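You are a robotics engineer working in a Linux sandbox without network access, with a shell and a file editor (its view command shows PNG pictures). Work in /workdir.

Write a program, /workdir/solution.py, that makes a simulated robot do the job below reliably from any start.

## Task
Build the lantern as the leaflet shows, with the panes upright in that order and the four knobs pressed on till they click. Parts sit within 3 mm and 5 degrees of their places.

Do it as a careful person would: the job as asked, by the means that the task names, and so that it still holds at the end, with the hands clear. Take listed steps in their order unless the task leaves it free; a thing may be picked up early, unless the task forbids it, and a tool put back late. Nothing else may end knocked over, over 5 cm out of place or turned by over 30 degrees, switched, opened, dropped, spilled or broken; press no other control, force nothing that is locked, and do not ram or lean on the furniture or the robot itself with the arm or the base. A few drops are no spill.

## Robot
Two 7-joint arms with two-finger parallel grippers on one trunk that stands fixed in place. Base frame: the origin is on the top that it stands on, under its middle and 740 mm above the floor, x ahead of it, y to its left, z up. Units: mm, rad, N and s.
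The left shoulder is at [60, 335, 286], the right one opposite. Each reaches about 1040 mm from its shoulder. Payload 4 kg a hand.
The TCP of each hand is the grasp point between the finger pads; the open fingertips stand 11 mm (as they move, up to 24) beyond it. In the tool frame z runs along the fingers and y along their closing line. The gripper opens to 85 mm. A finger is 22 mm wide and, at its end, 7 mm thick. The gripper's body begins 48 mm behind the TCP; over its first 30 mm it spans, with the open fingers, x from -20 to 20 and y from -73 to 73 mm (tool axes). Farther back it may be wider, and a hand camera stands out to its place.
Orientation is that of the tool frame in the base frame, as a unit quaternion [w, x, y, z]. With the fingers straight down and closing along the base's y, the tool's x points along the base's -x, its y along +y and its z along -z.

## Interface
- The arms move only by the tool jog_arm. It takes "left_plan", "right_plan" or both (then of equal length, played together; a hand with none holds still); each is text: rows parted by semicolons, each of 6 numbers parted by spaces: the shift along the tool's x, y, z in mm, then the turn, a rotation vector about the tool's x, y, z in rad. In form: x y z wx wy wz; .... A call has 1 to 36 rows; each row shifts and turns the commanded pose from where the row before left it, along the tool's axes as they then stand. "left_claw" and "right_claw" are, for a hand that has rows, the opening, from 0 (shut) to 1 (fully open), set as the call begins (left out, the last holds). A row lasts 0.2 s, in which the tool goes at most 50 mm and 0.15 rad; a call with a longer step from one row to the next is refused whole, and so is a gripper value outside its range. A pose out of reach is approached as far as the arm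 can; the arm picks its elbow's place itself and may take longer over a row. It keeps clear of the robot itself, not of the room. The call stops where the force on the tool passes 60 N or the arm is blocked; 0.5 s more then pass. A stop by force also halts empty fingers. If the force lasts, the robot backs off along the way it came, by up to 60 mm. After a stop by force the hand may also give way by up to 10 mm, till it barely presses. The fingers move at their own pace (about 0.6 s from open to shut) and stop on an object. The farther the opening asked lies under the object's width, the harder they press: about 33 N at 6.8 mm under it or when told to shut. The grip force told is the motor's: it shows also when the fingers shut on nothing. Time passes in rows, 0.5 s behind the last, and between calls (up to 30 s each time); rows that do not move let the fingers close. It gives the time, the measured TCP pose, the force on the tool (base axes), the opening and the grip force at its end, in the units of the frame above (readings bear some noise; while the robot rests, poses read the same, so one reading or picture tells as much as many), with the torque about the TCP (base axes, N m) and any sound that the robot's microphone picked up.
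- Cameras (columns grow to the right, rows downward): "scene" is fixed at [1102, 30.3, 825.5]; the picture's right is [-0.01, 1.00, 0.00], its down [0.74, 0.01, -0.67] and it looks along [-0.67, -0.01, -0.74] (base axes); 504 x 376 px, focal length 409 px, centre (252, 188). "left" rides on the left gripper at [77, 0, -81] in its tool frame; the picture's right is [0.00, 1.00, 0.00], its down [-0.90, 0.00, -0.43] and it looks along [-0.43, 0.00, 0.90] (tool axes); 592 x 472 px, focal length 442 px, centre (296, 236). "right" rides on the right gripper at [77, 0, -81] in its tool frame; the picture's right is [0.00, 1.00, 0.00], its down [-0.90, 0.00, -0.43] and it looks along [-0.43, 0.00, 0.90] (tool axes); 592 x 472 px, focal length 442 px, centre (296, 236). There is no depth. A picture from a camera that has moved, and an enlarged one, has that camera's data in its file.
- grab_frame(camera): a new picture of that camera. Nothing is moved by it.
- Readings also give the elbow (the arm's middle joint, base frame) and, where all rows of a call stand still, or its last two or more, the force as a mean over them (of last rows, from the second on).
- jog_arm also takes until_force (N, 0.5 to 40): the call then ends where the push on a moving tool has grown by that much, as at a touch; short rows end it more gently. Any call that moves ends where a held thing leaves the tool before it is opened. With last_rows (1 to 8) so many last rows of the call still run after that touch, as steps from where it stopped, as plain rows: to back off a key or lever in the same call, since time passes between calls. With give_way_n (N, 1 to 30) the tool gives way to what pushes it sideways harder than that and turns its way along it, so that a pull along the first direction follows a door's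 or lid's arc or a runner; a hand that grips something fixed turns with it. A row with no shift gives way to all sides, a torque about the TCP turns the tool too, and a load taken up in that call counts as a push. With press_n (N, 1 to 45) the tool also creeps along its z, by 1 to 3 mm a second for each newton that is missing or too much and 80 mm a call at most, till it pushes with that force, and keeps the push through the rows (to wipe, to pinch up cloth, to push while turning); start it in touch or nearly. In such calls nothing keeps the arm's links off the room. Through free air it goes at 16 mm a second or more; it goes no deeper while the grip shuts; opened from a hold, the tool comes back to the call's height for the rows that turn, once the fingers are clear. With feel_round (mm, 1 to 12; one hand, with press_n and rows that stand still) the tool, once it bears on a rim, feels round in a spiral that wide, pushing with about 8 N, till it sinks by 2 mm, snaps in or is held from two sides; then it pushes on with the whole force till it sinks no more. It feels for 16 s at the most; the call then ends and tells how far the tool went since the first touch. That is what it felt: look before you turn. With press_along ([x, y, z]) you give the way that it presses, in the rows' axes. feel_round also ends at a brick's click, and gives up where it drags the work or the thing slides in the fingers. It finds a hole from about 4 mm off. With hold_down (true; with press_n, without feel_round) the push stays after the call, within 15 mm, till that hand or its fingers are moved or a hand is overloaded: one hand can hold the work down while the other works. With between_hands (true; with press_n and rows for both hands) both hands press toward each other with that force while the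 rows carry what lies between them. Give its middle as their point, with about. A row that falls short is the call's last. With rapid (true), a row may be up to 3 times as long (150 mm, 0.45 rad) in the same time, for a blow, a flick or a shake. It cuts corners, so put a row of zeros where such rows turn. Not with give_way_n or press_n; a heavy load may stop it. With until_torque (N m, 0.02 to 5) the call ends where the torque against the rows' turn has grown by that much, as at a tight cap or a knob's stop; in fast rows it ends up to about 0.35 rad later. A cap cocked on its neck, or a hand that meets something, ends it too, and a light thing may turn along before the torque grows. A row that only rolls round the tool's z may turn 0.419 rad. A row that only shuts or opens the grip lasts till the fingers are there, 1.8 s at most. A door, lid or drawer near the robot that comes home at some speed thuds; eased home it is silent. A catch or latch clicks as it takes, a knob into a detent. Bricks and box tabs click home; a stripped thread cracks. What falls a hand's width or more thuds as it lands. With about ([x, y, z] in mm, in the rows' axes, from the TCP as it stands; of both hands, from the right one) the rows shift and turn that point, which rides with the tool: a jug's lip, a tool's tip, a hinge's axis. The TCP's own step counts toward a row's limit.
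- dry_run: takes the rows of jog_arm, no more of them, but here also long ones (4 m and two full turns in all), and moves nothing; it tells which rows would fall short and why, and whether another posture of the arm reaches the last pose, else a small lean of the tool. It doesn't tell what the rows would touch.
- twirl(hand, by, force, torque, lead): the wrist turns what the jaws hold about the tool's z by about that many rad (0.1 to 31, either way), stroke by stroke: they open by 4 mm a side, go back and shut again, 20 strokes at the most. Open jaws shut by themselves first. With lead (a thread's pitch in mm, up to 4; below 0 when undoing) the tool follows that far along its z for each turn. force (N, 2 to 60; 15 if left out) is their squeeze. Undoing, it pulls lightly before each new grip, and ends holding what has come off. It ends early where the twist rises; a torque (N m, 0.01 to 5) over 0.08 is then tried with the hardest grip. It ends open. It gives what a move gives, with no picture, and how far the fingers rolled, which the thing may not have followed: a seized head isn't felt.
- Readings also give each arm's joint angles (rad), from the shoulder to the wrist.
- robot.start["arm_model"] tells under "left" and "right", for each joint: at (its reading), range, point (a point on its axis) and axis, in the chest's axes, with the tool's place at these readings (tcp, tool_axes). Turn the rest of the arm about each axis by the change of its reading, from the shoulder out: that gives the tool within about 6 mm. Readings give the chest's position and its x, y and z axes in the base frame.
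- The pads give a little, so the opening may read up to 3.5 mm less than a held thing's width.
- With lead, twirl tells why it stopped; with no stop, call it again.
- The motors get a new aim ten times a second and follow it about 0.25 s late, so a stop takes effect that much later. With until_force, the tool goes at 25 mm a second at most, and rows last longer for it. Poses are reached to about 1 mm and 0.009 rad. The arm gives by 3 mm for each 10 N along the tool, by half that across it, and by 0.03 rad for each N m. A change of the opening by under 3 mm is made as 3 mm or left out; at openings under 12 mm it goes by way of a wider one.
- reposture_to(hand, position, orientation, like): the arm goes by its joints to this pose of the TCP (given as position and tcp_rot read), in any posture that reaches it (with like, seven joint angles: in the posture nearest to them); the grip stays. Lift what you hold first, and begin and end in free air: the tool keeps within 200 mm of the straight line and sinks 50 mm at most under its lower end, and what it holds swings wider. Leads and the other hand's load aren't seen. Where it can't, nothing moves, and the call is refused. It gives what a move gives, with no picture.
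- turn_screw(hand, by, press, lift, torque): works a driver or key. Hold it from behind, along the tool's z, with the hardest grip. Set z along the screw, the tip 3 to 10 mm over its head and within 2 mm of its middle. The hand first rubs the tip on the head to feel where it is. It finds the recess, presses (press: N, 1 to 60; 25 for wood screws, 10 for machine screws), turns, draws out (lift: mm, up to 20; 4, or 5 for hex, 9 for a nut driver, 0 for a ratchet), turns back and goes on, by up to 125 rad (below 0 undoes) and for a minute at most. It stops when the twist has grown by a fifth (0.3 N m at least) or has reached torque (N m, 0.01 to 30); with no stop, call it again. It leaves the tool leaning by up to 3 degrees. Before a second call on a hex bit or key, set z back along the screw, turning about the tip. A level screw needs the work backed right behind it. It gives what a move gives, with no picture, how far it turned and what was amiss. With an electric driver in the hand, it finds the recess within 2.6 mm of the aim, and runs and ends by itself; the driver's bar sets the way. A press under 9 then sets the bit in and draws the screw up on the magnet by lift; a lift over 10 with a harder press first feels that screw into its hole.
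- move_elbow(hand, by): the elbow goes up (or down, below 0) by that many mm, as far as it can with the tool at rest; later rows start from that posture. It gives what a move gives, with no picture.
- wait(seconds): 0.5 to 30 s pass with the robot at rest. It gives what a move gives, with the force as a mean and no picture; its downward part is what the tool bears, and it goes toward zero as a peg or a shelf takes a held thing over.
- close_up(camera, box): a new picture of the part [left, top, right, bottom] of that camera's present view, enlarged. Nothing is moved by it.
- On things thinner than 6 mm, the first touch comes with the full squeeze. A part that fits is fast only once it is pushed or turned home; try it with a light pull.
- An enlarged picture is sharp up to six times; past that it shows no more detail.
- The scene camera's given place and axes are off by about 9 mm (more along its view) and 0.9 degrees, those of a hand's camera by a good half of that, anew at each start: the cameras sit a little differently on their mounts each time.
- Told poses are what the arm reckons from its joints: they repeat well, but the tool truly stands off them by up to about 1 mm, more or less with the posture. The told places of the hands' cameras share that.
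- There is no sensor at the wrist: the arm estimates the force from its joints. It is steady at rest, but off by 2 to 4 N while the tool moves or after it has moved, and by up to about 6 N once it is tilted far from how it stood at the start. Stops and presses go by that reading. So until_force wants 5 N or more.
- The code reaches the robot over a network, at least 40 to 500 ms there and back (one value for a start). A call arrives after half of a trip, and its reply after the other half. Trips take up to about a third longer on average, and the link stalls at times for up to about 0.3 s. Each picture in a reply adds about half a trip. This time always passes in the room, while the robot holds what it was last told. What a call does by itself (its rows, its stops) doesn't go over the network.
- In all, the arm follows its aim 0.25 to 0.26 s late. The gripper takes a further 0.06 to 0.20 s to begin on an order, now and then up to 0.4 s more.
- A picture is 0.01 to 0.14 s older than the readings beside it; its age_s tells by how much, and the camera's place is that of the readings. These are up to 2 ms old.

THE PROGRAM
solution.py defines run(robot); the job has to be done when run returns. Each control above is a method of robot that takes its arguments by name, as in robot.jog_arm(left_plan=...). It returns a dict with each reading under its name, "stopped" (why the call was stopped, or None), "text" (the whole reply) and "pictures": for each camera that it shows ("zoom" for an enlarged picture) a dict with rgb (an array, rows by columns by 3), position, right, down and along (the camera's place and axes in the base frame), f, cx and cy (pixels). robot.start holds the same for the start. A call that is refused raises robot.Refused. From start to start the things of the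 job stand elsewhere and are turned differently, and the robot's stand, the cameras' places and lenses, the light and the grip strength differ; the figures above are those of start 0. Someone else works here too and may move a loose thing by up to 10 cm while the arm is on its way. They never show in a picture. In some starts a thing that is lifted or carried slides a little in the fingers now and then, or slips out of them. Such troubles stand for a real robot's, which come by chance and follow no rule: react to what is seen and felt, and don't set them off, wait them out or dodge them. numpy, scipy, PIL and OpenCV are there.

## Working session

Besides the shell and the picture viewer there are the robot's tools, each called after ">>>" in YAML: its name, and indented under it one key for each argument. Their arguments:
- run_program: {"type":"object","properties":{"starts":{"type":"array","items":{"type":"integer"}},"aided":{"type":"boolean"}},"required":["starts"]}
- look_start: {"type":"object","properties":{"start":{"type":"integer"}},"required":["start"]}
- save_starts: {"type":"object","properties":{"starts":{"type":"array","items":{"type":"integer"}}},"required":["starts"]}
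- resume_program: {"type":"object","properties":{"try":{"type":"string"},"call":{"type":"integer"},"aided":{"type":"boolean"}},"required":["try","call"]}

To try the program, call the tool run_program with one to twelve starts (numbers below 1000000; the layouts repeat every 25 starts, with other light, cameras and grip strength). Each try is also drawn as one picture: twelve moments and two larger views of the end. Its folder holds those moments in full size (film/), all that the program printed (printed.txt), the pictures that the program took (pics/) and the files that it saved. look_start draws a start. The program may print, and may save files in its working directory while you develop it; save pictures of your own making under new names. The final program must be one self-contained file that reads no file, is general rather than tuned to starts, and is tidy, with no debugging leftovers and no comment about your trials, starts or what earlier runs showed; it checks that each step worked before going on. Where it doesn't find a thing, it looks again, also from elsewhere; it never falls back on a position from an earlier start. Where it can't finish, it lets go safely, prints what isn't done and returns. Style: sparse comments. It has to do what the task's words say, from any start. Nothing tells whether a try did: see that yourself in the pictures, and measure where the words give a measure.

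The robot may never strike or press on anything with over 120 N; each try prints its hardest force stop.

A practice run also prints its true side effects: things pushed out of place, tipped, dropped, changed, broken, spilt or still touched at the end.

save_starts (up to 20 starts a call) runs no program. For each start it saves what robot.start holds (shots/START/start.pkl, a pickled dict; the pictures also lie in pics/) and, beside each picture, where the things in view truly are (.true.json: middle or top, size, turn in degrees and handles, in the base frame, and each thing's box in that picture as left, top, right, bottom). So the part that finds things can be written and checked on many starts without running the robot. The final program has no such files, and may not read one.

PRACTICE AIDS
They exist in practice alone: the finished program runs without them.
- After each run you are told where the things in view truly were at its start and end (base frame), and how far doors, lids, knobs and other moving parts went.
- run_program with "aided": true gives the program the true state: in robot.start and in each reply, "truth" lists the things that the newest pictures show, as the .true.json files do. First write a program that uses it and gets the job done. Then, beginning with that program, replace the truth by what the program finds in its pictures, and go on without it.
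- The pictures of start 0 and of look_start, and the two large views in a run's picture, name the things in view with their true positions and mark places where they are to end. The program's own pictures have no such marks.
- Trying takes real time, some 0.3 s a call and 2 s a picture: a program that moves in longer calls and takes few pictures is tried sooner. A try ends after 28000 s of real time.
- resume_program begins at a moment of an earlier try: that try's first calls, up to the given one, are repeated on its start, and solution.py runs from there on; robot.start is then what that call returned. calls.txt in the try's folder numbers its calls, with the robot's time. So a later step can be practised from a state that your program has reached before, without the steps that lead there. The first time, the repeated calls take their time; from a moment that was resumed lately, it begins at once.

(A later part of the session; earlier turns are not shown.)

```bash
cd /workdir; cat src/g_build.py
```

```text
# ---------------------------------------------------------------- building

PATIENCE = 3600.0  # s
SLENDER = [POST] + PANES
SLACK = 2.0  # how far over its rest a part may be let go
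SLIDE = 38.0  # a pane that is held by its edges slides the rest of the way down its grooves
# The leans (degrees) at which a round part may be set down for a new grasp, each with the cost of the work then left.
LEANS = {TEALIGHT: {0: 5, 15: 6, 30: 8, 45: 11, 135: 24}, KNOB: {0: 5, 15: 9, 85: 24, 150: 34}}


def sink(shape):
    """How far the part goes down into or onto what holds it."""
    return {TEALIGHT: RECESS, POST: TENON, FRAME: PIN - BODY, KNOB: PIN - BODY - FRAME_THICK}.get(shape, BODY)


def likeliest_hole(misses, sight):
    """Where a hole lies from where it was seen along the line of sight, given where a part has met its rim."""
    if not misses:
        return np.zeros(3)
    guesses = rng.normal(0, 0.55, (800, 3)) + np.outer(rng.normal(0, 1.4, 800), sight)
    weights = np.exp(-(guesses[:, 2] - np.clip(np.median(misses, axis=0)[2], -2, 2)) ** 2 / 2)
    for miss in misses:
        weights *= 1 - 0.85 * np.exp(-(norm(flat(guesses - miss), axis=1) / 0.7) ** 4)
    return flat(guesses[((norm(flat(guesses[:, None] - guesses), axis=2) < 0.6) @ weights).argmax()])


class Builder(Bench):
    def __init__(self, robot):
        super().__init__(robot)
        self.mishaps = (Trouble, robot.Refused, ValueError)  # the last from a fit with too little to go on
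        self.grasp = None
        self.taken, self.failures = [], []  # poses of the tool with the present part
        self.spots, self.staging, self.spurned = [], [], []
        self.last_seen, self.searches = [], 0

    def mounted(self, shape, seat):
        """The part of the lantern that sits in this seat, or None."""
        return next((t for t in self.built if t.shape is shape and norm(t.pose.p - (self.built[0].pose @ seat).p) < 15), None)

    def seats(self, shape):
        """The poses in which a part of this shape would be where it belongs."""
        base = self.built[0].pose
        pins = [post and post.pose @ (Z * BODY) for post in (self.mounted(POST, seat) for seat in POST_SEATS)]
        if shape is TEALIGHT:
            seats = [base @ TEALIGHT_SEAT]
        elif shape is POST:
            seats = [base @ seat for seat in POST_SEATS if not self.mounted(POST, seat)]
        elif shape is FRAME:
            seats = [Pose(np.mean(pins, axis=0), base.R)]
        elif shape is KNOB:
            seats = [Pose(pin + Z * FRAME_THICK, base.R) for pin, seat in zip(pins, KNOB_SEATS) if not self.mounted(KNOB, seat)]
        else:
            first = [k for k, seat in enumerate(PANE_SEATS) if self.mounted(PANES[0], seat)]
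            sides = [(k + PANES.index(shape)) % 4 for k in first or range(4)]
            seats = [standing((pins[k] + pins[k - 3]) / 2 - Z * BODY, bearing(pins[k - 3] - pins[k])) for k in sides]
        return [seat @ same for seat in seats for same in symmetries(shape)]

    def seat_of(self, part):
        """The seat that the part is in, or None; a knob need not be pressed home yet."""
        for seat in self.seats(part.shape):
            miss = part.centre - seat @ part.shape.centre
            twist = part.lean if part.shape in (TEALIGHT, KNOB) else twist_between(seat, part.pose)
            high, askew = (5.5, 10) if part.shape is KNOB else (2, 4.5)
            if norm(flat(miss)) < 2.2 and -4 < miss[2] < high and twist < askew * DEG:
                return seat
        return None

    def free_spots(self, part):
        """Places on the mat with room round them, the roomiest first."""
        grid = np.array([(x, y, 0.0) for x in range(200, 900, 20) for y in range(-500, 600, 20)])
        patch = np.vstack([ring(radius, 0)[::4, :3] for radius in (10, 30, 55)])
        grid = grid[coverage(grid[:, None] + patch, 'mat', [self.picture]) > 0.9]
        space = np.min([distances(grid + Z * height, self.others(part) + self.trunk()) for height in (10, 150)]
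                       + [inset(grid, table_outline([self.picture])) - 15], axis=0)
        away = norm(grid - self.built[0].centre, axis=1)
        spots = []
        for k in np.argsort(0.15 * away - np.minimum(space, 90)):
            if space[k] > 45 and all(norm(grid[k] - spot) > 70 for spot in spots):
                spots.append(grid[k])
        for_left_arm = [spot for spot in spots[3:] if spot[1] > 250 and part.shape in PANES]
        return spots[:3] + for_left_arm[:1]

    def stands(self, part):
        """The poses in which a post or a pane would stand in a free place of its board."""
        places, turns = (HOLES, QUARTERS) if part.shape is POST else (SLOTS * (part.shape in PANES), spins(2))
        poses = [self.boards[part.shape is POST].pose @ place @ spin for place in places for spin in turns]
        return [pose for pose in poses if self.vacant(pose.p + Z * 20 + np.outer(range(-4, 5), pose.y), part).all()]

    def stopovers(self, part, exact=True):
        """The poses in which the part may be laid on a free spot for a new grasp, each with the cost of the work then left."""
        shape, others = part.shape, self.others(part)
        leans = LEANS.get(shape, {0: 5})
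        present = np.interp(part.lean / DEG, list(leans), list(leans.values()))
        if shape in SLENDER:
            sides = [tilted(90) @ q for q in (QUARTERS if shape is POST else QUARTERS[1::2])]
            rests = [(40, max(sides, key=lambda side: side.R[2] @ part.pose.R[2]))]
        elif exact:
            rests = [(cost, tilted(angle)) for lean, cost in leans.items() for angle in {lean, -lean}]
        else:
            rests = [(present, Pose())]
        options = []
        for (cost, rest), (rank, spot), yaw in itertools.product(rests, enumerate(self.spots), spins(12)):
            R = yaw.R @ rest.R
            pose = Pose(spot - flat(R @ shape.centre) + Z * (SLACK + 2 * (shape in PANES) - (shape.hull @ R[2]).min()), R)
            if gaps(pose @ shape.corners + Z * 10, others).min() > 8:
                no_gain = 8 * len(self.taken) * (cost > present - 3)
                options.append((cost + no_gain + rank + 3 * pose.z @ unit(spot - self.arms[0].chain.foot), pose))
        return options

    def goals(self, part, grasp):
        """The part's seats and stands, with their costs."""
        lift = SLACK if part.shape is KNOB else SLIDE * by_edges(grasp)
        return ([(0, seat.shifted(Z * lift)) for seat in self.seats(part.shape) if grasp.exact]
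                + [(8 if part.shape is POST else 12, pose) for pose in self.stands(part) if apart(pose, part.pose) > 20])

    def places(self, part, grasp):
        return priced(self.goals(part, grasp) + self.stopovers(part, grasp.exact) + self.staging * grasp.exact)

    def choose(self, shape):
        """A loose part of this shape, freshly seen; one that has gone astray comes first."""
        def awkwardness(thing):
            away = norm(flat(thing.centre) - self.arms[0].chain.foot)
            return thing.lean * (-1 if shape is POST else 1) - away / 500 + self.spurned.count(thing) - 2 * self.by_lantern(thing)

        spares = [t for t in self.things if t.shape is shape and t not in self.built]
        part = None if self.last_seen else min(spares, key=awkwardness, default=None)
        if self.spurned.count(part) % 4 == 3:  # perhaps it only looks like one
            self.spurned.append(part)
            part = None
        if part:
            self.turn_to(part.centre)
            if not self.inspect(part):
                self.forget(part)
        if part not in self.things:
            part = self.search(shape)
        views = [view.without(part.solids) for view in self.views]
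        for other in spares:
            if other is not part and other in self.things and norm(other.centre - part.centre) < 40 and filled(other, views) < 0.25:
                self.things.remove(other)
        if self.by_lantern(part):
            fit(self.built, self.views, level(1, 0.5, 0.5), 3, self.others(*self.built))
        if shape in (KNOB, TEALIGHT) and self.by_easel(part):
            fit(self.easel, self.views + self.glance(part.centre), level(3, 1), 10, self.others(*self.easel))
        return part

    def search(self, shape):
        self.searches += 1
        if self.searches > 3:
            raise Trouble(f'no {shape.name} was found')
        if self.searches > 1:
            self.use(next(arm for arm in self.arms if arm is not self.arm))
        part = self.find(shape, near=self.last_seen)
        if part.centre[2] > 50 and self.by_lantern(part, 180):  # it may be mounted, on a lantern that was moved
            self.things.remove(part)
            self.relocate()
            if self.vacant(part.pose @ shape.inside).mean() < 0.4:
                raise Trouble(f'no loose {shape.name} was found')
            self.things.append(part)
        self.last_seen, self.searches = [], 0
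        return part

    def forget(self, part):
        self.things.remove(part)
        self.last_seen = [part.centre] + [tool.p for tool in self.taken[-1:] if norm(flat(tool.p - part.centre)) > 120]

    def planner(self, part, solids=None):
        fixed = (self.others(part) if solids is None else solids) + self.trunk()
        return Planner(part, {arm: fixed + idle.solids(self.berths[idle]) for arm, idle in zip(self.arms, self.arms[::-1])}, self.failures)

    def plan(self, part):
        """How to take the part. One that has tumbled may first be laid where it can best be stood up."""
        arms = [(0 if arm is self.arm else 2 if arm.calibrated else 5, arm) for arm in self.arms]
        planner, self.spots, self.staging = self.planner(part), self.free_spots(part), []
        stopovers = self.stopovers(part)
        upright = [(cost, pose) for cost, pose in stopovers if pose.z[2] > 0.9]
        lying = [pose for _, pose in stopovers if abs(pose.z[2]) < 0.1]
        if lying and part.lean > 20 * DEG:
            onward = planner.plan(arms, lambda grasp: priced(self.goals(part, grasp) + upright), stack(lying))
            self.staging = [(onward.cost + 6, onward.pose @ same) for same in symmetries(part.shape) if onward]
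        return planner.plan(arms, lambda grasp: self.places(part, grasp))

    def hauls(self, part, table):
        """Each mounted part, plan to grip it and shift that would slide the lantern off a loose part; the best first."""
        def gain(way):
            before, after = np.minimum(distances(flat([part.centre, part.centre - way]) + Z * 10, base.solids), 75)
            return (after - before) * (before > 0) - 0.05 * norm(way)

        base, walls = self.built[0], self.others(*self.built)
        rim = base.pose @ square(58, 4, 8)[:, :3]
        ways = [spin.x * far for spin in spins(24) for far in (40, 70, 100)]
        ways = [way for way in ways if gain(way) > 10 and slides(rim, way, walls + self.trunk(), table, 12)]
        handles = [t for t in self.built if t.shape is FRAME] or [t for t in self.built if t.shape is POST]
        for way, handle in itertools.product(sorted(ways, key=gain, reverse=True)[:6], handles):
            costs, (hands, width, _) = grasps(handle.shape)[0]
            here, there = self.planner(handle), self.planner(handle, walls)
            for pose in (handle.pose @ same for same in symmetries(handle.shape)[:2]):
                for arm, (cost, tool, opening) in here.strokes(self.arms, costs, pose @ hands, width, way, there):
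                    yield handle, Plan(cost, arm, Grasp(pose.inv() @ tool, width, True), pose, opening), way

    def haul(self, handle, plan, way):
        arm = plan.arm
        self.grip(handle, plan)
        start = arm.tool.p
        arm.glide(arm.aim.shifted(way), 4, until_force=15)
        displace(self.built, Pose(flat(arm.tool.p - start)))
        arm.set_width(plan.opening)
        arm.glide(arm.aim.shifted(-STANDOFF * arm.aim.z), 10)

    def drag(self, arm, tool, way):
        self.failures.append(tool)
        self.use(arm)
        self.go(tool.shifted(Z * 30), 0)
        arm.glide(arm.aiming(tool.shifted(-Z * 8)), 2, 0, until_force=6)
        arm.push_down(6, arm.way(arm.aim.shifted(way), 3))
        arm.glide(arm.aim.shifted(Z * 30), 8)

    def make_room(self, part):
        """Slides the lantern away from a part that no hand can take, or else draws the part into the open."""
        table, by_lantern = table_outline([self.picture]), self.by_lantern(part, 180)
        for move, ways in ((self.haul, self.hauls(part, table)), (self.drag, self.planner(part).drags(self.arms, table))):
            for way in ways:
                move(*way)
                if by_lantern:
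                    self.relocate()
                return

    def grip(self, part, plan):
        """Shuts the fingers on the part. Gives the tool's pose that was aimed at."""
        _, arm, grasp, pose, opening = plan
        name, seen, goal = part.shape.name, part.pose, pose @ grasp.hand
        self.failures.append(goal)
        self.use(arm)
        self.go(goal.shifted(-STANDOFF * goal.z), opening)
        if fit([part], [arm.look(part.corners)], level(1.2, 0.5), 3.5, self.others(part)) < 0.4:
            self.failures.pop()
            self.spurned.append(part)
            raise Trouble(f'the {name} is no longer where it was seen')
        goal = part.pose @ seen.inv() @ goal
        arm.glide(arm.aiming(goal.shifted(-(STANDOFF - 12) * goal.z)), 6)
        if not arm.allows([arm.aiming(goal)]) or (arm.glide(arm.aiming(goal), 4, until_force=8) and apart(arm.tool, goal) > 3):
            raise Trouble(f'the fingers did not get round the {name}')
        if by_edges(grasp):
            growth = (fingertip(grasp.width) - fingertip(opening)) * goal.z  # the fingers lengthen as they shut
            arm.glide(arm.aiming(goal.shifted(growth - Z * 4)), 0.8, until_force=6)
            arm.glide(arm.aim.shifted(-0.7 * growth), 2)
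        arm.close_on(grasp.width, gently=part.shape is TEALIGHT)
        if arm.squeeze < 0.8 or not (-3.5 < arm.width - grasp.width < 2 if grasp.exact else arm.width > 15):
            arm.set_width(opening)
            raise Trouble(f'the fingers did not close well on the {name}')
        return goal

    def take(self, part):
        plan = self.plan(part)
        if plan is None:
            self.spurned.append(part)
            self.make_room(part)
            raise Trouble(f'the {part.shape.name} lies where no hand can take it')
        arm, grasp, goal = plan.arm, plan.grasp, self.grip(part, plan)
        slide = (goal.p - arm.tool.p) @ goal.R * (1, 0, 1)
        arm.hold(part, grasp.hand.inv().shifted(slide))
        self.grasp = grasp._replace(hand=arm.grip.inv()) if by_edges(grasp) else grasp
        self.taken.append(goal)
        if not arm.retreat(Z, -goal.z):
            arm.release(plan.opening)
            raise Trouble(f'the {part.shape.name} is stuck')
        self.failures.pop()

    def watch(self, part, ground):
        """Views of the part and of what it goes into, from the hand and from the front."""
        arm, others = self.arm, self.others(*ground)
        points = np.vstack([part.centre, *(t.corners for t in ground or [part])])
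        near = arm.look(points)
        if not ground:
            return [near]
        far = self.overview(np.vstack([points, part.corners]), 6)
        trial = copies(ground)
        fit(trial, [near], level(2, 1, 0.1), 6, others)
        if fit(trial, [near], level(0.5, 0.3, 0.3), 1.5, others) > 0.4:
            for thing, fitted in zip(ground, trial):
                thing.pose = fitted.pose
        elif fit(copies(ground), [far], level(1, 0.3, 0.5), 3, others) < 0.58:
            self.back_off()
            if ground is self.built:
                self.relocate()
            raise Trouble(f'the {ground[0].shape.name} was not where it had been seen')
        if not align(far, ground, 0, 0.1, others):
            return [near]
        fit(ground, [near, far], level(0.3, 0.5, 0.1), 1.5, others)
        return [near, far]

    def gauge(self, views):
        """Measures how the held part sits in the fingers."""
        def measured(guess, doubt, penalty):
            trial = [Thing(part.shape, guess)]
            if doubt:
                fit(trial, views, firm * np.c_[[4 * doubt, 1, 5 * doubt, 1, 6 * doubt, 1]], 8 * doubt, others, pivot)
            fit(trial, views, firm, 2.5, others, pivot)
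            return fit(trial, views, firm / 2, 1.2, others, pivot) - penalty, trial[0].pose

        arm = self.arm
        part, others, axes, pivot = arm.load, self.others(arm.load), arm.tool.R.T, arm.tool @ (Z * 12)
        firm = freedom(axes * [[0.7], [0.4], [0.7]], axes * 0.6 * DEG)
        results = [measured(part.pose, doubt, 0.015 * doubt) for doubt in (0, 1, 2.5)]
        if max(share for share, _ in results) < 0.66:  # it may have slid far between the pads
            slides = rng.normal(0, 1, (2500, 3)) @ freedom(axes[::2] * 14, axes[1:2] * 4 * DEG)
            guesses = stack([Pose(pivot).twisted(slide) for slide in slides]) @ part.pose.shifted(-pivot)
            results += [measured(guesses[k], 0.7, 0.06) for k in np.argsort(-likeness(part.shape, guesses, views))[:120:4]]
        share, pose = max(results, key=lambda result: result[0])
        if share < 0.35:
            raise Trouble(f'the {part.shape.name} is not seen in the fingers') if arm.squeeze > 0.8 else arm.loss()
        middle = pose @ part.shape.centre
        off, sight = arm.tool @ self.grasp.hand.inv() @ part.shape.centre - middle, unit(middle - views[0].pose.p)
        if part.shape is KNOB and norm(np.cross(off, sight)) < 1.5:  # too small for its distance to be seen well
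            pose = pose.shifted(sight * np.clip(0.65 * off @ sight, -4, 4))
        arm.hold(part, arm.tool.inv() @ pose)
        hand = arm.grip.inv()
        if apart(hand, self.grasp.hand) > 9:
            self.grasp = self.grasp._replace(hand=hand)
        return share

    def put(self, part):
        """Brings the held part to its seat if the grasp allows, else to a stopover. Tells whether it sits in its seat."""
        arm, shape, grasp = self.arm, part.shape, self.grasp
        _, target, opening = self.planner(part).cheapest(arm, grasp, *self.places(part, grasp))
        if target is None:
            self.set_down()
            raise Trouble(f'there is no place for the {shape.name}')
        mounting, racking = (any(norm(flat(target.p - pose.p)) < 1 for pose in poses)
                             for poses in (self.seats(shape), self.stands(part)))
        ground = self.built if mounting else [self.boards[shape is POST]] if racking else []
        top = max([t.corners[:, 2].max() for t in ground], default=0)
        goal = target @ grasp.hand
        self.failures.append(goal)
        self.go(goal.shifted(Z * (top + 28 - (target @ shape.hull)[:, 2].min())))
        if not arm.allows([goal, goal.shifted(-STANDOFF * goal.z)]):
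            raise Trouble(f'the {arm.name} arm does not reach the place for the {shape.name}')
        self.insert(part, target, ground)
        arm.release(opening)
        arm.glide(arm.aim.shifted(-STANDOFF * arm.aim.z), 10, 2)
        if not mounting:
            return False
        part.pose = part.pose.shifted(-Z * SLIDE * by_edges(grasp))
        views = self.watch(part, ground)
        fit([part], views, loose(0.8, 0.7), 3, self.others(part))
        return fit([part], views, loose(0.4, 0.5), 1.5, self.others(part)) > 0.4 and self.sits(part, views)

    def sits(self, part, views):
        """Whether the part is in a seat, a post also with its grooves seen to face inward."""
        def marks(views):
            return [grooved(Thing(POST, part.pose @ quarter), views, self.others(part)) for quarter in QUARTERS]

        if part.shape is POST and self.seat_of(part):
            if np.diff(sorted(marks(views)))[-1] < 0.1:
                views = views + self.views_of(part, 3)
            part.pose = part.pose @ QUARTERS[np.argmax(marks(views) + np.array([0.05, 0, 0, 0]))]
        return self.seat_of(part) is not None

    def insert(self, part, target, ground):
        """Guides the held part by sight and touch into its place in the ground, or with no ground onto the mat."""
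        grasp, misses = self.grasp, []
        if ground is self.built:
            depth = sink(part.shape) - SLIDE * by_edges(grasp)
        else:
            depth = ground[0].corners[:, 2].max() - (target @ part.shape.hull)[:, 2].min() if ground else 0
        for _ in range(14):
            anchor = ground[0].pose if ground else Pose()
            views = self.watch(part, ground)
            if grasp.exact:
                self.gauge(views)
            if self.grasp is not grasp:
                raise Trouble(f'the {part.shape.name} has shifted in the fingers')
            if ground:
                target = ground[0].pose @ anchor.inv() @ target
            if ground is self.built:
                if part.shape in PANES + [FRAME]:
                    self.follow_posts(views)
                target = min(self.seats(part.shape), key=lambda seat: apart(seat, target)).shifted(Z * SLIDE * by_edges(grasp))
            hole = target.shifted(likeliest_hole(misses, unit(part.pose.p - views[0].pose.p)))
            if self.line_up(part, hole, depth, 3 if misses else 1.5) or not ground:
                short = self.lower(part, hole, depth)
                if short is None:
                    return
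                misses.append(hole.p - target.p + Z * (short - depth))
        raise Trouble(f'the {part.shape.name} does not go in')

    def follow_posts(self, views):
        """Until the frame is on, the posts have a little play."""
        for post in (t for t in self.built if t.shape is POST):
            trial = copies([post])
            twists = freedom([X * 0.3, Y * 0.3], np.diag([0.2, 0.2, 1]) * DEG)
            if fit(trial, views, twists, 1.5, self.others(post), post.pose.p) > 0.5:
                post.pose = trial[0].pose

    def line_up(self, part, target, depth, tolerance):
        """Brings the part just over its place. Tells whether it was nearly there already."""
        arm = self.arm
        over = target.shifted(Z * (depth + 5))
        twist = swing(part.pose.z, target.z) if part.shape in (TEALIGHT, KNOB) else target.R @ part.pose.R.T
        askew = norm(rotvec(twist)) > (0.5 if part.shape in PANES else 1.0) * DEG
        if not askew and norm(flat(over.p - part.pose.p)) < tolerance and abs(over.p - part.pose.p)[2] < 3:
            return True
        goal = arm.aiming(Pose(over.p, twist @ part.pose.R if askew else part.pose.R) @ arm.grip.inv())
        above = goal.shifted(Z * max(arm.aim.p[2] - goal.p[2], 3))
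        if arm.jog(arm.way(above, 4) + arm.way(goal, 4, above) + [goal] * 2, until_force=8):
            arm.glide(arm.aim.shifted(Z * 10), 4, 2)
        return False

    def lower(self, part, target, depth):
        """Lowers the part till it bears. If that is short of its place, lifts it again and gives how far short."""
        arm = self.arm
        goal = arm.aiming(arm.tool.shifted(target.p - part.pose.p))
        heights = np.r_[depth + 7, np.arange(depth + 7, depth - 5, -1.3), np.arange(depth - 5, 7, -9), np.arange(min(7, depth - 5), -4, -1)]
        arm.jog([goal.shifted(Z * height) for height in heights if height > -3.5], until_force=13 if depth and part.shape is POST else 7)
        if part.shape is POST and 4 < part.pose.p[2] - target.p[2] < depth - 0.5:  # caught on the hole's chamfer
            arm.push_down(12, feel_round=2)
        short = part.pose.p[2] - target.p[2]
        if short < (6.5 if not depth else 5 if part.shape is KNOB else min(depth - 1.8, 4)):
            return None
        arm.glide(arm.aim.shifted(Z * (depth + 6 - min(short, depth))), 4, 2)
        return short

    def press(self, knob):
        """Presses a knob down its pin with the shut fingertips, till it clicks."""
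        self.turn_to(knob.centre)
        arm = self.arm

        def touching(R, gap):
            return Pose(knob.pose @ (Z * KNOB_HEIGHT) - R @ Z * fingertip(0) + Z * gap, R)

        reach, angle = arm.chain.polar(knob.pose)[:2]
        turns = [arm.chain.from_polar([reach, angle, 0, 0, -lean * DEG, 0]).R for lean in (0, 10, 20, 30)]
        R = next((R for R in turns if self.can_stand(touching(R, 30))), turns[-1])
        self.go(touching(R, 30), 0)
        self.watch(knob, self.built)
        if not arm.glide(arm.aiming(touching(R, -12)), 2.5, until_force=7):
            raise Trouble('a knob was not felt on its pin')
        for force in (25, 35, 45):
            arm.push_down(force)
            if self.all_clicked():
                break
        arm.glide(arm.aim.shifted(Z * 50), 10, 2)
        knob.pose = standing(flat(knob.pose.p) + Z * (self.built[0].pose @ KNOB_SEATS[0]).p[2])
        trial = copies([knob])
        share = fit(trial, self.watch(knob, self.built), loose(1, 1), 3, self.others(knob))
        if not self.all_clicked() and (share < 0.5 or trial[0].centre[2] > knob.centre[2] + 1):
            raise Trouble('a knob does not click')

    def all_clicked(self):
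        return sum(arm.clicks for arm in self.arms) >= sum(t.shape is KNOB for t in self.built)

    def set_down(self):
        """Lays what the hand holds on a free spot of the mat, however it is held."""
        arm = self.arm
        tools = (Pose(spot + Z * 170, self.vantage(spot, 0, spin, lean).R)
                 for lean in (0, -25) for spin in (0, 90, -90) for spot in self.spots)
        if not any(self.can_stand(tool) and self.travel(tool) for tool in tools):
            raise Trouble(f'there is no room to lay the {arm.load.shape.name} down')
        arm.glide(arm.aim.shifted(Z * (20 - arm.aim.p[2])), 5, 0, until_force=7)
        arm.release(arm.width + 15)

    def back_off(self):
        arm = self.arm
        if arm.dropped:
            self.forget(arm.dropped)
            arm.dropped = None
        for _ in range(5):
            ways = (Z, -arm.tool.z) if arm.load else (-arm.tool.z, Z)
            if clearance(arm.bulk(), arm.tool, self.others(arm.load)) > 15 or not arm.retreat(*ways):
                break

    def persist(self, step, tries):
        for _ in range(tries):
            try:
                self.back_off()
                return step()
            except self.mishaps as mishap:
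                why = str(mishap)
        raise Trouble(why)

    def mount(self, shape):
        def attempt():
            if self.arm.reply['t'] > PATIENCE:
                raise Trouble('the time is up')
            if sum(arm.knocks for arm in self.arms) > 2:
                raise Trouble('something unseen is in the way')
            part = self.arm.load
            if part is None:
                self.straighten(1.4)
                part = self.choose(shape)
                if self.sits(part, self.views):
                    return part
                self.take(part)
            if not self.put(part):
                raise Trouble(f'the {shape.name} does not sit in its place')
            return part

        self.taken, self.failures = [], []
        part = self.persist(attempt, 16)
        if shape in (TEALIGHT, POST):
            part.pose = self.seat_of(part)
        self.built.append(part)

    def build(self):
        for shape in STEPS[len(self.built) - 1:]:
            self.mount(shape)
            for knob in [t for t in self.built[::-1] if t.shape is KNOB]:
                if not self.all_clicked():
                    self.persist(lambda: self.press(knob), 3)

    def leave(self):
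        if self.arm.load:
            self.set_down()
            self.back_off()
        self.go(self.berths[self.arm])


def run(robot):
    builder = Builder(robot)
    try:
        builder.unfold()
        builder.persist(builder.survey, 4)
        builder.build()
        print('The lantern is built.')
    except builder.mishaps as mishap:
        left = [shape.name for shape in STEPS[max(len(builder.built) - 1, 0):]]
        print(f'Not done: {mishap}. Still to be mounted: {", ".join(left) or "nothing"}.')
    try:
        builder.persist(builder.leave, 3)
    except Trouble as trouble:
        print(f'The arm was not parked: {trouble}.')
```

```bash
cd /workdir; cat src/f_plan.py; cat src/d_arm.py
```

```text
# ---------------------------------------------------------------- planning a grasp

Grasp = namedtuple('Grasp', 'hand width exact')  # hand: the tool in the part's frame
Choice = namedtuple('Choice', 'cost pose opening')
Plan = namedtuple('Plan', 'cost arm grasp pose opening')


def symmetries(shape):
    return spins({TEALIGHT: 36, KNOB: 36, POST: 1, FRAME: 4}.get(shape, 2))


def pinches(sites, width, depths, most_tilt, exact=True, asides=(0, -2.5, 2.5, -5, 5, -7, 7)):
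    """Ways to close along the y of each (cost, site), with the fingertips so deep beyond it: costs and a batch of grasps."""
    tips = [(0.5 * rank + 0.12 * abs(aside), Pose((aside, 0, depth - fingertip(width))))
            for rank, depth in enumerate(depths) for aside in asides]
    turns = [tilted(180 + tilt) for tilt in np.arange(-most_tilt, most_tilt + 1, 7.5)]
    costs, hands = priced([(cost + more, site @ tilt @ tip) for cost, site in sites for tilt in turns for more, tip in tips])
    return costs, Grasp(hands, width, exact)


def by_edges(grasp):
    return grasp.width > 60


def priced(options):
    return np.array([cost for cost, _ in options], float), stack([pose for _, pose in options])


@lru_cache
def grasps(shape):
    if shape is TEALIGHT:
        return [pinches([(0, Pose(Z * 11))], 37, (8, 5), 180)]
    if shape is KNOB:
        costs, exact = pinches([(0, Pose(Z * 13))], 19.4, (9, 6, 4), 180)
        side_on = abs((exact.hand @ LENS.p)[:, 2] - 13) < 28  # from there its distance and lean are hard to see
        return [(costs + 6 * side_on, exact), pinches([(8, Pose(Z * 11))], 23, (7, 4), 60, False)]
    if shape is POST:
        sites = [(cost, Pose(Z * height) @ q) for cost, height in ((0, 84), (0.3, 60), (2, 35), (3, 12)) for q in QUARTERS]
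        return [pinches(sites, 16, (18, 10, 6, 3.5), 150)]
    if shape is FRAME:
        return [pinches([(0, Pose((0, 44, 5)) @ half) for half in spins(2)], 24, (3.3, 1.8, 0.2, -1.3), 45)]
    faces = [(0, Pose(Z * 88)), (3, Pose((27, 0, 88))), (3, Pose((-27, 0, 88)))]
    edges = [(cost, Pose(Z * height) @ QUARTERS[1]) for cost, height in ((6, 89), (5, 50), (7, 70), (7, 30), (8, 12))]
    return [pinches(faces, 3, (20, 14, 8), 90), pinches(edges, 75, (-1.5,), 150, asides=(-11, 11))]


def room(tool, openings, solids):
    """The least gap round the fingers as they come to the pose, or 0 where the hand can't go."""
    poses = stack([tool, tool.shifted(-20 * tool.z), tool.shifted(-STANDOFF * tool.z), tool.shifted(30 * Z)])
    gap = clearance(dots(np.vstack([finger_points(width) for width in openings])), poses, solids).min()
    return gap if gap > 1.2 and clearance(np.vstack([hand_balls(width) for width in openings]), poses, solids).min() > 3 else 0


def distances(points, solids):
    return np.min([s.distance(points) for s in solids], axis=0)


def slides(points, way, walls, table, spare):
    """Whether a body with these points can slide so far without nearing the walls or leaving the table."""
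    spaces = [distances(points + way * k / 8, walls).min() for k in range(9)]
    return min(spaces) > min(spaces[0] - 1, spare) and inset(points + way, table).min() > spare


class Planner:
    """Chooses the arm, the grasp and the place for one part."""

    def __init__(self, part, solids, failures):
        self.part, self.failures = part, failures
        self.solids = solids  # for each arm, what it has to keep clear of

    def screen(self, arm, tools, width, bound=np.inf):
        """A lower limit to the cost of each pose of the tool; infinite where it is over the bound or plainly blocked."""
        failed = sum(np.maximum(1 - apart(tools, pose) / 80, 0) for pose in self.failures)
        costs = arm.chain.effort(tools) + 3 * failed * (failed + 1)
        costs[costs >= bound] = np.inf
        tips = dots([(11 * x, (width / 2 + y) * side, fingertip(width + 7)) for x, side in CORNERS for y in (3.5, 10.5)])
        for balls in (tips, hand_balls(width + 7)[::-3]):
            left = np.isfinite(costs)
            costs[left] += np.where(clearance(balls, tools[left], self.solids[arm]) > 1.2, 0, np.inf)
        return costs

    def reaches(self, arm, tool):
        return all(arm.chain.reaches(tool.shifted(by), self.solids[arm]) for by in (0, -STANDOFF * tool.z, STANDOFF * Z))

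    def cheapest(self, arm, grasp, costs, poses, bound=np.inf):
        """The cheapest of the part's poses in which the arm can hold it so, with room to open the fingers."""
        tools = poses @ grasp.hand
        costs = costs + self.screen(arm, tools, grasp.width, bound - costs)
        best = Choice(bound, None, None)
        for k, (extra, spare) in itertools.product(np.argsort(costs)[:40], ((0, 14), (1.5, 7))):
            opening = min(grasp.width + spare, FULL_OPEN)
            gap = costs[k] + extra < best.cost and room(tools[k], (grasp.width, opening), self.solids[arm])
            cost = costs[k] + extra + 0.3 * max(0, 3 - gap)
            if gap and cost < best.cost and self.reaches(arm, tools[k]):
                best = Choice(cost, poses[k], opening)
        return best

    def options(self, arms, places_for, poses):
        """Each arm and grasp that may do, with a lower limit to what taking and placing the part costs."""
        shape = self.part.shape
        alike = symmetries(shape) + [UPENDED @ same for same in symmetries(shape) if shape in PANES and shape not in MARKS]
        for own, kind in grasps(shape):
            hands, width, exact = kind
            if poses and not exact:
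                continue
            picks = poses or (self.part.pose if exact else Pose(self.part.centre - shape.centre)) @ stack(alike)
            costs, places = places_for(kind)
            placing = (costs + lean_cost(hands.z @ places.R[:, 2].T)).min(1, initial=np.inf)
            unhindered = clearance(hand_balls(width)[::-2], Pose(Z * 999) @ hands, solids_of([Thing(shape, Pose(Z * 999))])) > 2
            left = np.flatnonzero(np.isfinite(placing) & unhindered)
            for extra, arm in arms:
                taking = self.screen(arm, picks[None] @ hands[left, None], width).min(1)
                for k, cost in zip(left, taking):
                    if cost < np.inf:
                        yield extra + own[k], cost, placing[k], arm, Grasp(hands[k], width, exact), picks, (costs, places)

    def plan(self, arms, places_for, poses=None):
        """Over the (cost, arm) choices, the best way to take the part where it lies (or in one of the poses), or None."""
        best, bound = None, np.inf
        for own, taking, placing, arm, grasp, picks, places in sorted(self.options(arms, places_for, poses), key=lambda o: sum(o[:3])):
            if own + taking + placing >= bound:
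                break
            place = self.cheapest(arm, grasp, *places, bound - own - taking)
            pick = place.pose and self.cheapest(arm, grasp, 0, picks, bound - own - place.cost)
            if pick and pick.pose:
                best = Plan(own + pick.cost + place.cost, arm, grasp, pick.pose, pick.opening)
                bound = best.cost - (1.5 if poses else 0.2)
        return best

    def strokes(self, arms, costs, tools, width, way, afterwards):
        """Each arm that can close its fingers in one of the tool's poses and then move this way, with that choice."""
        for arm in arms:
            left = np.flatnonzero(self.screen(arm, tools, width) < np.inf)
            for share in (0.25, 0.5, 0.75, 1):
                left = left[afterwards.screen(arm, tools[left].shifted(way * share), width) < np.inf]
            choice = self.cheapest(arm, Grasp(Pose(), width, True), costs[left], tools[left])
            if choice.pose:
                yield arm, choice

    def drags(self, arms, table):
        """Each arm, pose of its shut fingers on the part and shift that would draw it into the open; the best first."""
        part = self.part
        floor = (part.pose @ part.shape.hull)[:, 2].min() + 4
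        walls = [s for s in self.solids[arms[0]] if s.pose.p[2] + abs(s.pose.R[2]) @ s.half > floor]
        inside = part.pose @ part.shape.inside
        body = flat(inside) + Z * floor
        columns = np.vstack([part.centre, 0.3 * part.centre + 0.7 * inside[:8]])[:, None] + np.outer(np.arange(0, 30, 0.5), Z)
        tops = [column[np.argmax(gaps(column, part.solids) > 2)] for column in columns]
        hands = [a @ tilted(lean) @ b @ Pose(Z * fingertip(0), HAND_DOWN) for lean in (0, 20, 30, 40) for a in spins(24) for b in QUARTERS]
        costs, tools = priced([(norm(top - part.centre) / 6, hand.shifted(top)) for top in tops for hand in hands])
        ways = [way for way in (40 * spin.x for spin in spins(24)) if slides(body, way, walls, table, 2)]
        for way in sorted(ways, key=lambda way: -np.minimum(distances(body + way, walls), 30).mean()):
            for arm, choice in self.strokes(arms, costs, tools, 0, way, self):
                yield arm, choice.pose, way


# ---------------------------------------------------------------- the arms

HAND_DOWN = np.diag([1.0, -1.0, -1.0])
LENS = Pose((77, 0, -81.25), turn((-0.349, -0.349, 1.5426)))
FULL_OPEN, STANDOFF = 85.0, 50.0
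UPPER_ARM, FOREARM, WRIST, NEAREST, FARTHEST = 421.0, 314.0, 310.0, 250.0, 725.0
PALM = [rod(46, -330, -72), box((40, -16, -122), (102, 16, -72)), box((30, -48, -170), (72, 48, -140))]


def fingertip(width):
    """How far the fingertips stand beyond the TCP at this opening."""
    return min(24.0, np.sqrt(57 ** 2 - (width / 2 - 5) ** 2) - 32)


def linkage(width):
    """The joints of one finger as (y, z): inner and outer pivot, elbow, outer and inner end."""
    link = np.array([width / 2 - 5, np.sqrt(57 ** 2 - (width / 2 - 5) ** 2)])
    inner, outer = np.array([12.7, -77]), np.array([30.6, -83.5])
    return inner, outer, outer + 31.8 * heading(bearing(link) - 56 * DEG)[:2], outer + link + (0, 0.1), inner + link


@lru_cache
def finger_points(width):
    tip = fingertip(width)
    pads = [(x, y, tip - z) for x in np.linspace(-11, 11, 7) for y in (0, 3.5, 7) for z in (0, 4, 9, 16, 24, 34)]
    backs = [(x, 14, tip - z) for x in (-7, 0, 7) for z in (10, 17, 25, 34)]
    side = np.array(pads + backs) + (0, width / 2, 0)
    return np.vstack([side, side * (1, -1, 1)])


@lru_cache
def hand_balls(width):
    """The hand behind its fingertips, as rows of a centre and a radius."""
    inner, outer, elbow, knuckle, root = linkage(width)
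    heel = np.array([width / 2 + 8, fingertip(width) - 40])
    links = ((inner, root, 12), (outer, elbow, 6), (elbow, knuckle, 6), (knuckle, heel, 6))
    side = [(s * x, *p, 8) for a, b, x in links for p in np.linspace(a, b, 6) for s in (-1, 1)]
    side += [(0, 16, -80, 22), (0, 6, -110, 40), (-46, 8, -108, 22), (-46, 8, -128, 22), (54, 32, -155, 22), (54, 11, -155, 22)]
    middle = [(82, 0, -93, 26), (55, 0, -110, 16)] + [(0, 0, z, 54) for z in range(-150, -320, -32)]
    return np.vstack([side, np.array(side) * (1, -1, 1, 1), middle])


def finger_solids(width):
    tip, half = fingertip(width), width / 2
    parts = (((-12, half - 0.7, tip - 39), (12, half + 8, tip + 1)), ((-9, half, tip - 45), (9, half + 17, tip)),
             ((-21, half - 1, -80), (21, half + 38, tip - 35)))
    return [box(np.multiply(a, (1, s, 1)), np.multiply(b, (1, s, 1))) for a, b in parts for s in (-1, 1)]


def dots(points, radius=0.0):
    return np.c_[points, np.full(len(points), radius)]


def gaps(points, solids, within=80.0):
    """How far each point is from the table and the solids; exact up to within."""
    out = points[:, 2].copy()
    low, high = points.min(0, initial=1e4), points.max(0, initial=-1e4)
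    squares = np.einsum('ij,ij->i', points, points)
    for solid in solids:
        centre, reach = solid.pose.p, norm(solid.half) + within
        if norm(centre - centre.clip(low, high)) < reach:
            near = np.flatnonzero(squares - points @ (2 * centre) < reach ** 2 - centre @ centre)
            out[near] = np.minimum(out[near], solid.distance(points[near]))
    return out


def clearance(balls, poses, solids):
    """The least gap between the solids and the balls (rows of a centre and a radius) in each pose."""
    points = poses @ balls[:, :3]
    return (gaps(points.reshape(-1, 3), solids, balls[:, 3].max() + 30).reshape(points.shape[:-1]) - balls[:, 3]).min(-1)


def lean_cost(height):
    """What it costs to point the tool so that its z has this vertical part."""
    lean = np.arccos(np.clip(-height, -1, 1)) / DEG
    return np.where(lean < 66, (lean / 35) ** 2 + (np.maximum(lean - 46, 0) / 8) ** 2, np.inf)


class Chain:
    """One arm's kinematics."""

    def __init__(self, model, chest):
        self.zero, self.limits = np.array(model['at']), np.array(model['range']).T
        self.points = chest @ model['point']
        self.axes = unit(np.array(model['axis']) @ chest.R.T)
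        self.tool = chest @ Pose(model['tcp'], np.array(model['tool_axes']).T)
        self.sense = np.sign(self.axes[0, 2])
        self.foot = flat(self.points[0])
        self.shoulder = self.foot + Z * self.points[1, 2]

    def forward(self, q):
        R, p = np.eye(3), np.zeros(3)
        points, axes = np.empty((7, 3)), np.empty((7, 3))
        for k, angle in enumerate(q - self.zero):
            points[k], axes[k] = R @ self.points[k] + p, R @ self.axes[k]
            R = turn(axes[k] * angle) @ R
            p = points[k] - R @ self.points[k]
        return Pose(p, R) @ self.tool, points, axes

    def solve(self, q, goal):
        """The nearest joint angles that reach the goal, or None."""
        low, high = self.limits[0] + 0.03, self.limits[1] - 0.03
        for _ in range(25):
            tool, points, axes = self.forward(q)
            miss = np.r_[(goal.p - tool.p) / 300, rotvec(goal.R @ tool.R.T)]
            if norm(miss) < 0.002:
                return q
            slopes = np.r_[np.cross(axes, tool.p - points).T / 300, axes.T]
            for _ in range(2):
                step = slopes.T @ np.linalg.solve(slopes @ slopes.T + 1e-4 * np.eye(6), miss)
                slopes = slopes * ~(((q <= low) & (step < 0)) | ((q >= high) & (step > 0)))
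            q = np.clip(q + step * min(1, 0.3 / max(abs(step).max(), 1e-9)), low, high)
        return None

    def polar(self, pose):
        """The wrist's distance and bearing from the arm's foot; the tool's height, lean (two parts) and spin."""
        out = pose.p - WRIST * pose.z - self.foot
        R = turn(-Z * bearing(out)) @ pose.R
        lean = swing(-Z, R[:, 2])
        return np.r_[norm(out[:2]), bearing(out), pose.p[2], rotvec(lean)[:2], bearing(lean.T @ R[:, 0])]

    def from_polar(self, c):
        R = turn(Z * c[1]) @ turn((c[3], c[4], 0)) @ turn(Z * c[5]) @ HAND_DOWN
        return Pose(self.foot + c[0] * heading(c[1]) + WRIST * flat(R[:, 2]) + Z * c[2], R)

    def raised(self, c, height, inward=0.0, aside=0.0):
        """The polar pose at another height, drawn in at least as far as the arm's reach demands."""
        rise = height + WRIST * np.cos(norm(c[3:5])) - self.shoulder[2]
        reach = np.sqrt(max((FARTHEST - 15) ** 2 - rise ** 2, NEAREST ** 2))
        return np.r_[min(c[0] - inward, reach), c[1] + aside / c[0], height, c[3:]]

    def sketch(self, tools):
        """With the elbow up: the wrist's distance from the shoulder, its bend and rough joint angles."""
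        wrist = tools.p - WRIST * tools.z - self.shoulder
        stretch, out = norm(wrist, axis=-1), unit(flat(wrist))
        d = np.clip(stretch, NEAREST, FARTHEST)
        elbow = np.arccos((d * d - UPPER_ARM ** 2 - FOREARM ** 2) / (2 * UPPER_ARM * FOREARM))
        shoulder = np.arccos(wrist[..., 2] / stretch) - np.arcsin(FOREARM * np.sin(elbow) / d)
        ahead, up = (tools.z * out).sum(-1), tools.z[..., 2]
        bend = np.arccos(np.clip(ahead * np.sin(shoulder + elbow) + up * np.cos(shoulder + elbow), -1, 1))
        spin = wrap(bearing(tools.x * (1 - tools.z[..., 2:]) + tools.z * tools.x[..., 2:]) - bearing(out))
        pitch = wrap(np.arctan2(ahead, up) - shoulder - elbow)
        return stretch, bend, np.stack([self.sense * bearing(out), shoulder, 0 * d, elbow, 0 * d, pitch, self.sense * spin], -1)

    def effort(self, tools):
        """What it costs the arm to take each pose; infinite where it can't."""
        stretch, bend, q = self.sketch(tools)
        strains = (stretch - 685) / 15, (290 - stretch) / 20, (bend - 1.6) * 8, -q[..., 5] * 2, (abs(q[..., 0]) - 1.6) * 4
        cost = lean_cost(tools.z[..., 2]) + (q[..., 6] / 2.4) ** 2 + (tools.y[..., 2] / 0.4) ** 2 + np.maximum(strains, 0).sum(0)
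        before_pole = q[..., 0] * self.sense * np.sign(self.foot[1]) > -1.55
        return np.where((stretch > NEAREST) & (stretch < FARTHEST) & (bend < 1.95) & before_pole, cost, np.inf)

    def reaches(self, tool, solids):
        q = self.posture(tool) if self.effort(tool) < np.inf else None
        return q is not None and self.leeway(q, solids) > 0

    def posture(self, tool):
        """Joint angles with the elbow up that reach the pose with some room to spare, or None."""
        stretch, _, rough = self.sketch(tool)
        q = self.solve(rough.clip(*self.limits), tool) if NEAREST < stretch < FARTHEST else None
        return q if q is not None and abs(q - rough).max() < 1.3 else None

    def balls(self, q, sway=0.0):
        """The links as balls, which are larger by sway at the elbow."""
        joints = np.c_[self.forward(q)[1][[2, 3, 5]], 52 + sway * np.array([0.5, 1, 0])]
        return np.vstack([np.linspace(joints[0], joints[1], 5), np.linspace(joints[1], joints[2], 7)])

    def leeway(self, q, solids):
        return clearance(self.balls(q, 70), Pose(), solids) - 12


class Arm:
    def __init__(self, robot, name):
        start = robot.start
        self.robot, self.name, self.camera = robot, name, Camera(robot, name)
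        self.chain = Chain(start['arm_model'][name], Pose(start['chest position'], np.array(start['chest axes']).T))
        self.offsets, self.bias = [], np.zeros(3)
        self.load = self.grip = None  # the thing held, and its pose in the tool's frame
        self.dropped = None
        self.calibrated = False
        self.clicks = 0  # catches heard to take, less those heard to let go
        self.knocks = 0  # ways that were thought free and were not
        self.drifts = [np.zeros(3)]  # how far the tool lately stood off its aim
        self.read(start)
        self.reconcile(self.camera.sight)
        self.aim = self.tool

    def read(self, reply):
        """Takes over a reply's readings, with the tool's place in the same terms as its camera's."""
        w, x, y, z = reply[self.name + '_tcp_rot']
        self.reply = reply
        self.told = np.array(reply[self.name + '_position'])
        self.place(Pose(self.told + self.bias, Rotation.from_quat([x, y, z, w]).as_matrix()))
        self.width, self.squeeze = reply[self.name + '_width'], reply[self.name + '_finger_force']
        self.joints = np.array(reply[self.name + '_joint angles'])
        heard = ' '.join(text for text in reply.get('text', '').splitlines() if text.startswith('heard'))
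        self.clicks += heard.count('snap') + heard.count('click') - heard.count('pop')

    def reconcile(self, view):
        """Places the tool by its camera. Their told places differ by a shift in the base frame and one in the tool's."""
        tool = view.told @ LENS.inv()
        self.offsets.append(np.c_[np.eye(3), tool.R, tool.p - self.told])
        rows = np.vstack(self.offsets + [np.eye(6, 7) * (0.3, 0.3, 0.7, 0.1, 0.1, 0.1, 0)])
        shift = np.linalg.lstsq(rows[:, :6], rows[:, 6], rcond=None)[0][3:]
        self.bias = np.median(np.array(self.offsets[-9:]) @ np.r_[0, 0, 0, -shift, 1], axis=0)
        self.place(tool.shifted(-tool.R @ shift))

    def place(self, tool):
        self.tool = tool
        if self.load:
            self.load.pose = tool @ self.grip

    def plan_text(self, poses):
        steps = [a.inv() @ b for a, b in zip([self.aim] + poses, poses)]
        return '; '.join(' '.join(f'{v:.6f}' for v in np.r_[s.p, Rotation.from_matrix(s.R).as_rotvec()]) for s in steps)

    def jog(self, poses, width=None, **options):
        """Sends the tool through the poses, one a row. Gives why it was stopped, or None."""
        start, stopped = self.aim, None
        if width is not None:
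            options[self.name + '_claw'] = float(np.clip(width / FULL_OPEN, 0, 1))
        while poses and not stopped:
            rows, poses = poses[:36], poses[36:]
            self.read(self.robot.jog_arm(**{self.name + '_plan': self.plan_text(rows)}, **options))
            stopped = self.reply['stopped']
            self.aim = min([self.aim] + rows, key=lambda row: apart(row, self.tool)) if stopped else rows[-1]
        if 'the measured one' in str(stopped):
            self.aim = self.tool
        self.track(start, stopped or 'press_n' in options)
        if self.load and (self.width < 1.2 or 'left the tool' in str(stopped)):
            raise self.loss()
        return stopped

    def loss(self):
        self.dropped, self.load = self.load, None
        return Trouble(f'the {self.dropped.shape.name} slipped out of the fingers')

    def track(self, start, forced):
        """Keeps the reckoned aim in step with the robot's own."""
        moved_far = norm(start.p - self.aim.p) > 45 or twist_between(start, self.aim) > 0.02
        if forced or moved_far or norm(self.tool.p - self.aim.p) > 3:
            share = 1 if twist_between(self.aim, self.tool) > 0.025 else 0 if forced else 0.25
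            self.aim = Pose(self.tool.p, self.aim.toward(self.tool, share).R)
            self.drifts = []
        self.drifts.append(self.tool.p - self.aim.p)

    def aiming(self, goal):
        """The aim that brings the tool to a goal close by."""
        return Pose(goal.p - np.mean(self.drifts[-4:], axis=0), goal.R @ self.tool.R.T @ self.aim.R)

    def hold(self, thing, grip):
        self.load, self.grip = thing, grip
        self.place(self.tool)

    def release(self, width):
        self.load = None
        self.set_width(width)

    def way(self, goal, step, start=None):
        start = start or self.aim
        count = int(max(norm(goal.p - start.p) / step, norm(rotvec(goal.R @ start.R.T)) / min(0.14, step / 100))) + 1
        return [start.toward(goal, (k + 1) / count) for k in range(count)]

    def glide(self, goal, step=15.0, rest=1, **options):
        return self.jog(self.way(goal, step) + [goal] * rest, **options)

    def retreat(self, *ways):
        """Moves a little along the first of the ways that is in reach. Tells whether nothing hindered that."""
        goal = next((goal for goal in (self.aim.shifted(30 * way) for way in ways) if self.allows([goal])), None)
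        return goal is not None and not self.glide(goal, 5, until_force=20)

    def push_down(self, force, path=None, **options):
        self.jog(path or [self.aim] * 6, press_n=force, press_along=(-Z @ self.tool.R).tolist(), **options)

    def set_width(self, width):
        return self.jog([self.aim] * 4, width)

    def close_on(self, width, gently):
        """Shuts the fingers on a thing this wide; gently, they go only as far under its width as a steady hold needs."""
        for target in width - np.array([1.4, 1.6, 1.9, 2.3, 2.8, 3.5, 4.2]) if gently else (0,):
            if gently:
                self.set_width(width + 5)
            if not self.set_width(target) and self.squeeze > 1.5:
                break

    def allows(self, poses):
        poses = [poses[k] for k in np.unique(np.linspace(len(poses) - 1, 0, min(len(poses), 36)).astype(int))]
        try:
            return 'fall short' not in self.robot.dry_run(**{self.name + '_plan': self.plan_text(poses)})['text']
        except self.robot.Refused:
            return False

    def bulk(self, width=None):
        width = self.width if width is None else width
        parts = [hand_balls(width), dots(finger_points(width)[::5], 3)]
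        if self.load:
            parts.append(dots(self.grip @ np.vstack([self.load.shape.corners, self.load.shape.inside[:60]]), 1))
        return np.vstack(parts)

    def routes(self, goal):
        """Ways to the goal that swing round the arm's foot: the direct one, arches of growing height, then detours."""
        a, b = self.chain.polar(self.aim), self.chain.polar(goal)
        wound = self.chain.sense * self.joints[6]
        a[5] = wound + wrap(a[5] - wound)
        ends = [np.r_[b[:5], spin] for spin in b[5] + np.array([0, -2, 2]) * np.pi if abs(spin) < 3.9]
        ends.sort(key=lambda end: abs(end[5] - a[5]) + 2 * abs(end[5]))
        top = max(a[2], b[2])
        arches = [[(share, top + lift), (1 - share, top + lift)] for lift in (0, 30, 60, 100, 150, 210) for share in (0, 0.2)]
        detours = rng.uniform([(0, a[2], -50, -80), (0.2, top, -50, 0), (1, b[2], -50, -80)],
                              [(0, a[2] + 250, 50, 80), (0.8, 520, 250, 0), (1, b[2] + 250, 50, 80)], (30, 3, 4))
        for end, bends in itertools.chain(itertools.product(ends, [[]] + arches), itertools.product(ends, detours)):
            stops = [a] + [self.chain.raised(a + share * (end - a), *where) for share, *where in bends] + [end]
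            path = []
            for c, d in zip(stops, stops[1:]):
                change = d - c
                length = norm(change[:3] * (1, max(c[0], d[0]), 1))
                angle = np.hypot(change[1] + change[5], norm(change[3:5]))
                for s in np.linspace(c, d, int(max(length / 32, angle / 0.13)) + 2)[1:]:
                    path += self.way(self.chain.from_polar(s), 45, path[-1] if path else None)
            yield path

    def follows(self, path, solids):
        q = self.joints
        least = min(0, self.chain.leeway(q, solids) - 10)
        for pose in path:
            q = self.chain.solve(q, pose)
            if q is None or self.chain.leeway(q, solids) < least:
                return False
        return True

    def travel(self, goal, solids, width=None, margin=25.0):
        """Goes to the goal by a way that keeps clear of the solids."""
        bulk = self.bulk() if width is None else np.vstack([self.bulk(), self.bulk(width)])
        ends = clearance(bulk, stack([self.aim, goal]), solids)
        refusals = 0
        for path in self.routes(goal):
            dense = [a.toward(b, s) for a, b in zip([self.aim] + path, path) for s in (0.5, 1)]
            away = np.array([[norm(pose.p - end.p) for end in (self.aim, goal)] for pose in dense])
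            needed = np.minimum(margin, (ends - 1.5 + 0.12 * np.maximum(away - 30, 0)).min(1))
            if refusals < 4 and (clearance(bulk, stack(dense), solids) > needed).all() and self.follows(path, solids):
                if self.allows(path):
                    eased = [dense[0]] + path[:-1] + [dense[-2], goal, goal]
                    stopped = self.jog(eased, width)
                    if stopped or apart(self.tool, goal) > 12:
                        self.knocks += 1
                        self.retreat(Z, -self.tool.z)
                        raise Trouble(f'the {self.name} arm did not arrive ({stopped})')
                    return True
                refusals += 1
        return False

    def reposture(self, goal):
        x, y, z, w = Rotation.from_matrix(goal.R).as_quat()
        self.read(self.robot.reposture_to(hand=self.name, position=goal.p.tolist(), orientation=[w, x, y, z],
                                          like=self.chain.posture(goal).tolist()))
        self.aim = self.tool

    def solids(self, tool=None):
        """The arm as it stands, or as it would stand with its tool there."""
        joints = self.chain.posture(tool) if tool else self.joints
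        links = [ball(radius, centre) for *centre, radius in self.chain.balls(joints)]
        return [s.at(tool or self.tool) for s in finger_solids(self.width) + PALM] + links

    def sight(self, tool):
        """The view that the camera would have with the tool there; it holds no fresh picture."""
        self.camera.sight.told = tool @ LENS
        return self.camera.sight

    def look(self, points=None, border=12.0):
        self.sight(self.tool)
        view = self.camera.shoot(points, border)
        self.reconcile(view)
        view.blockers = [s.at(self.tool).grown(0 if self.calibrated else 6) for s in finger_solids(self.width)]
        return view
```

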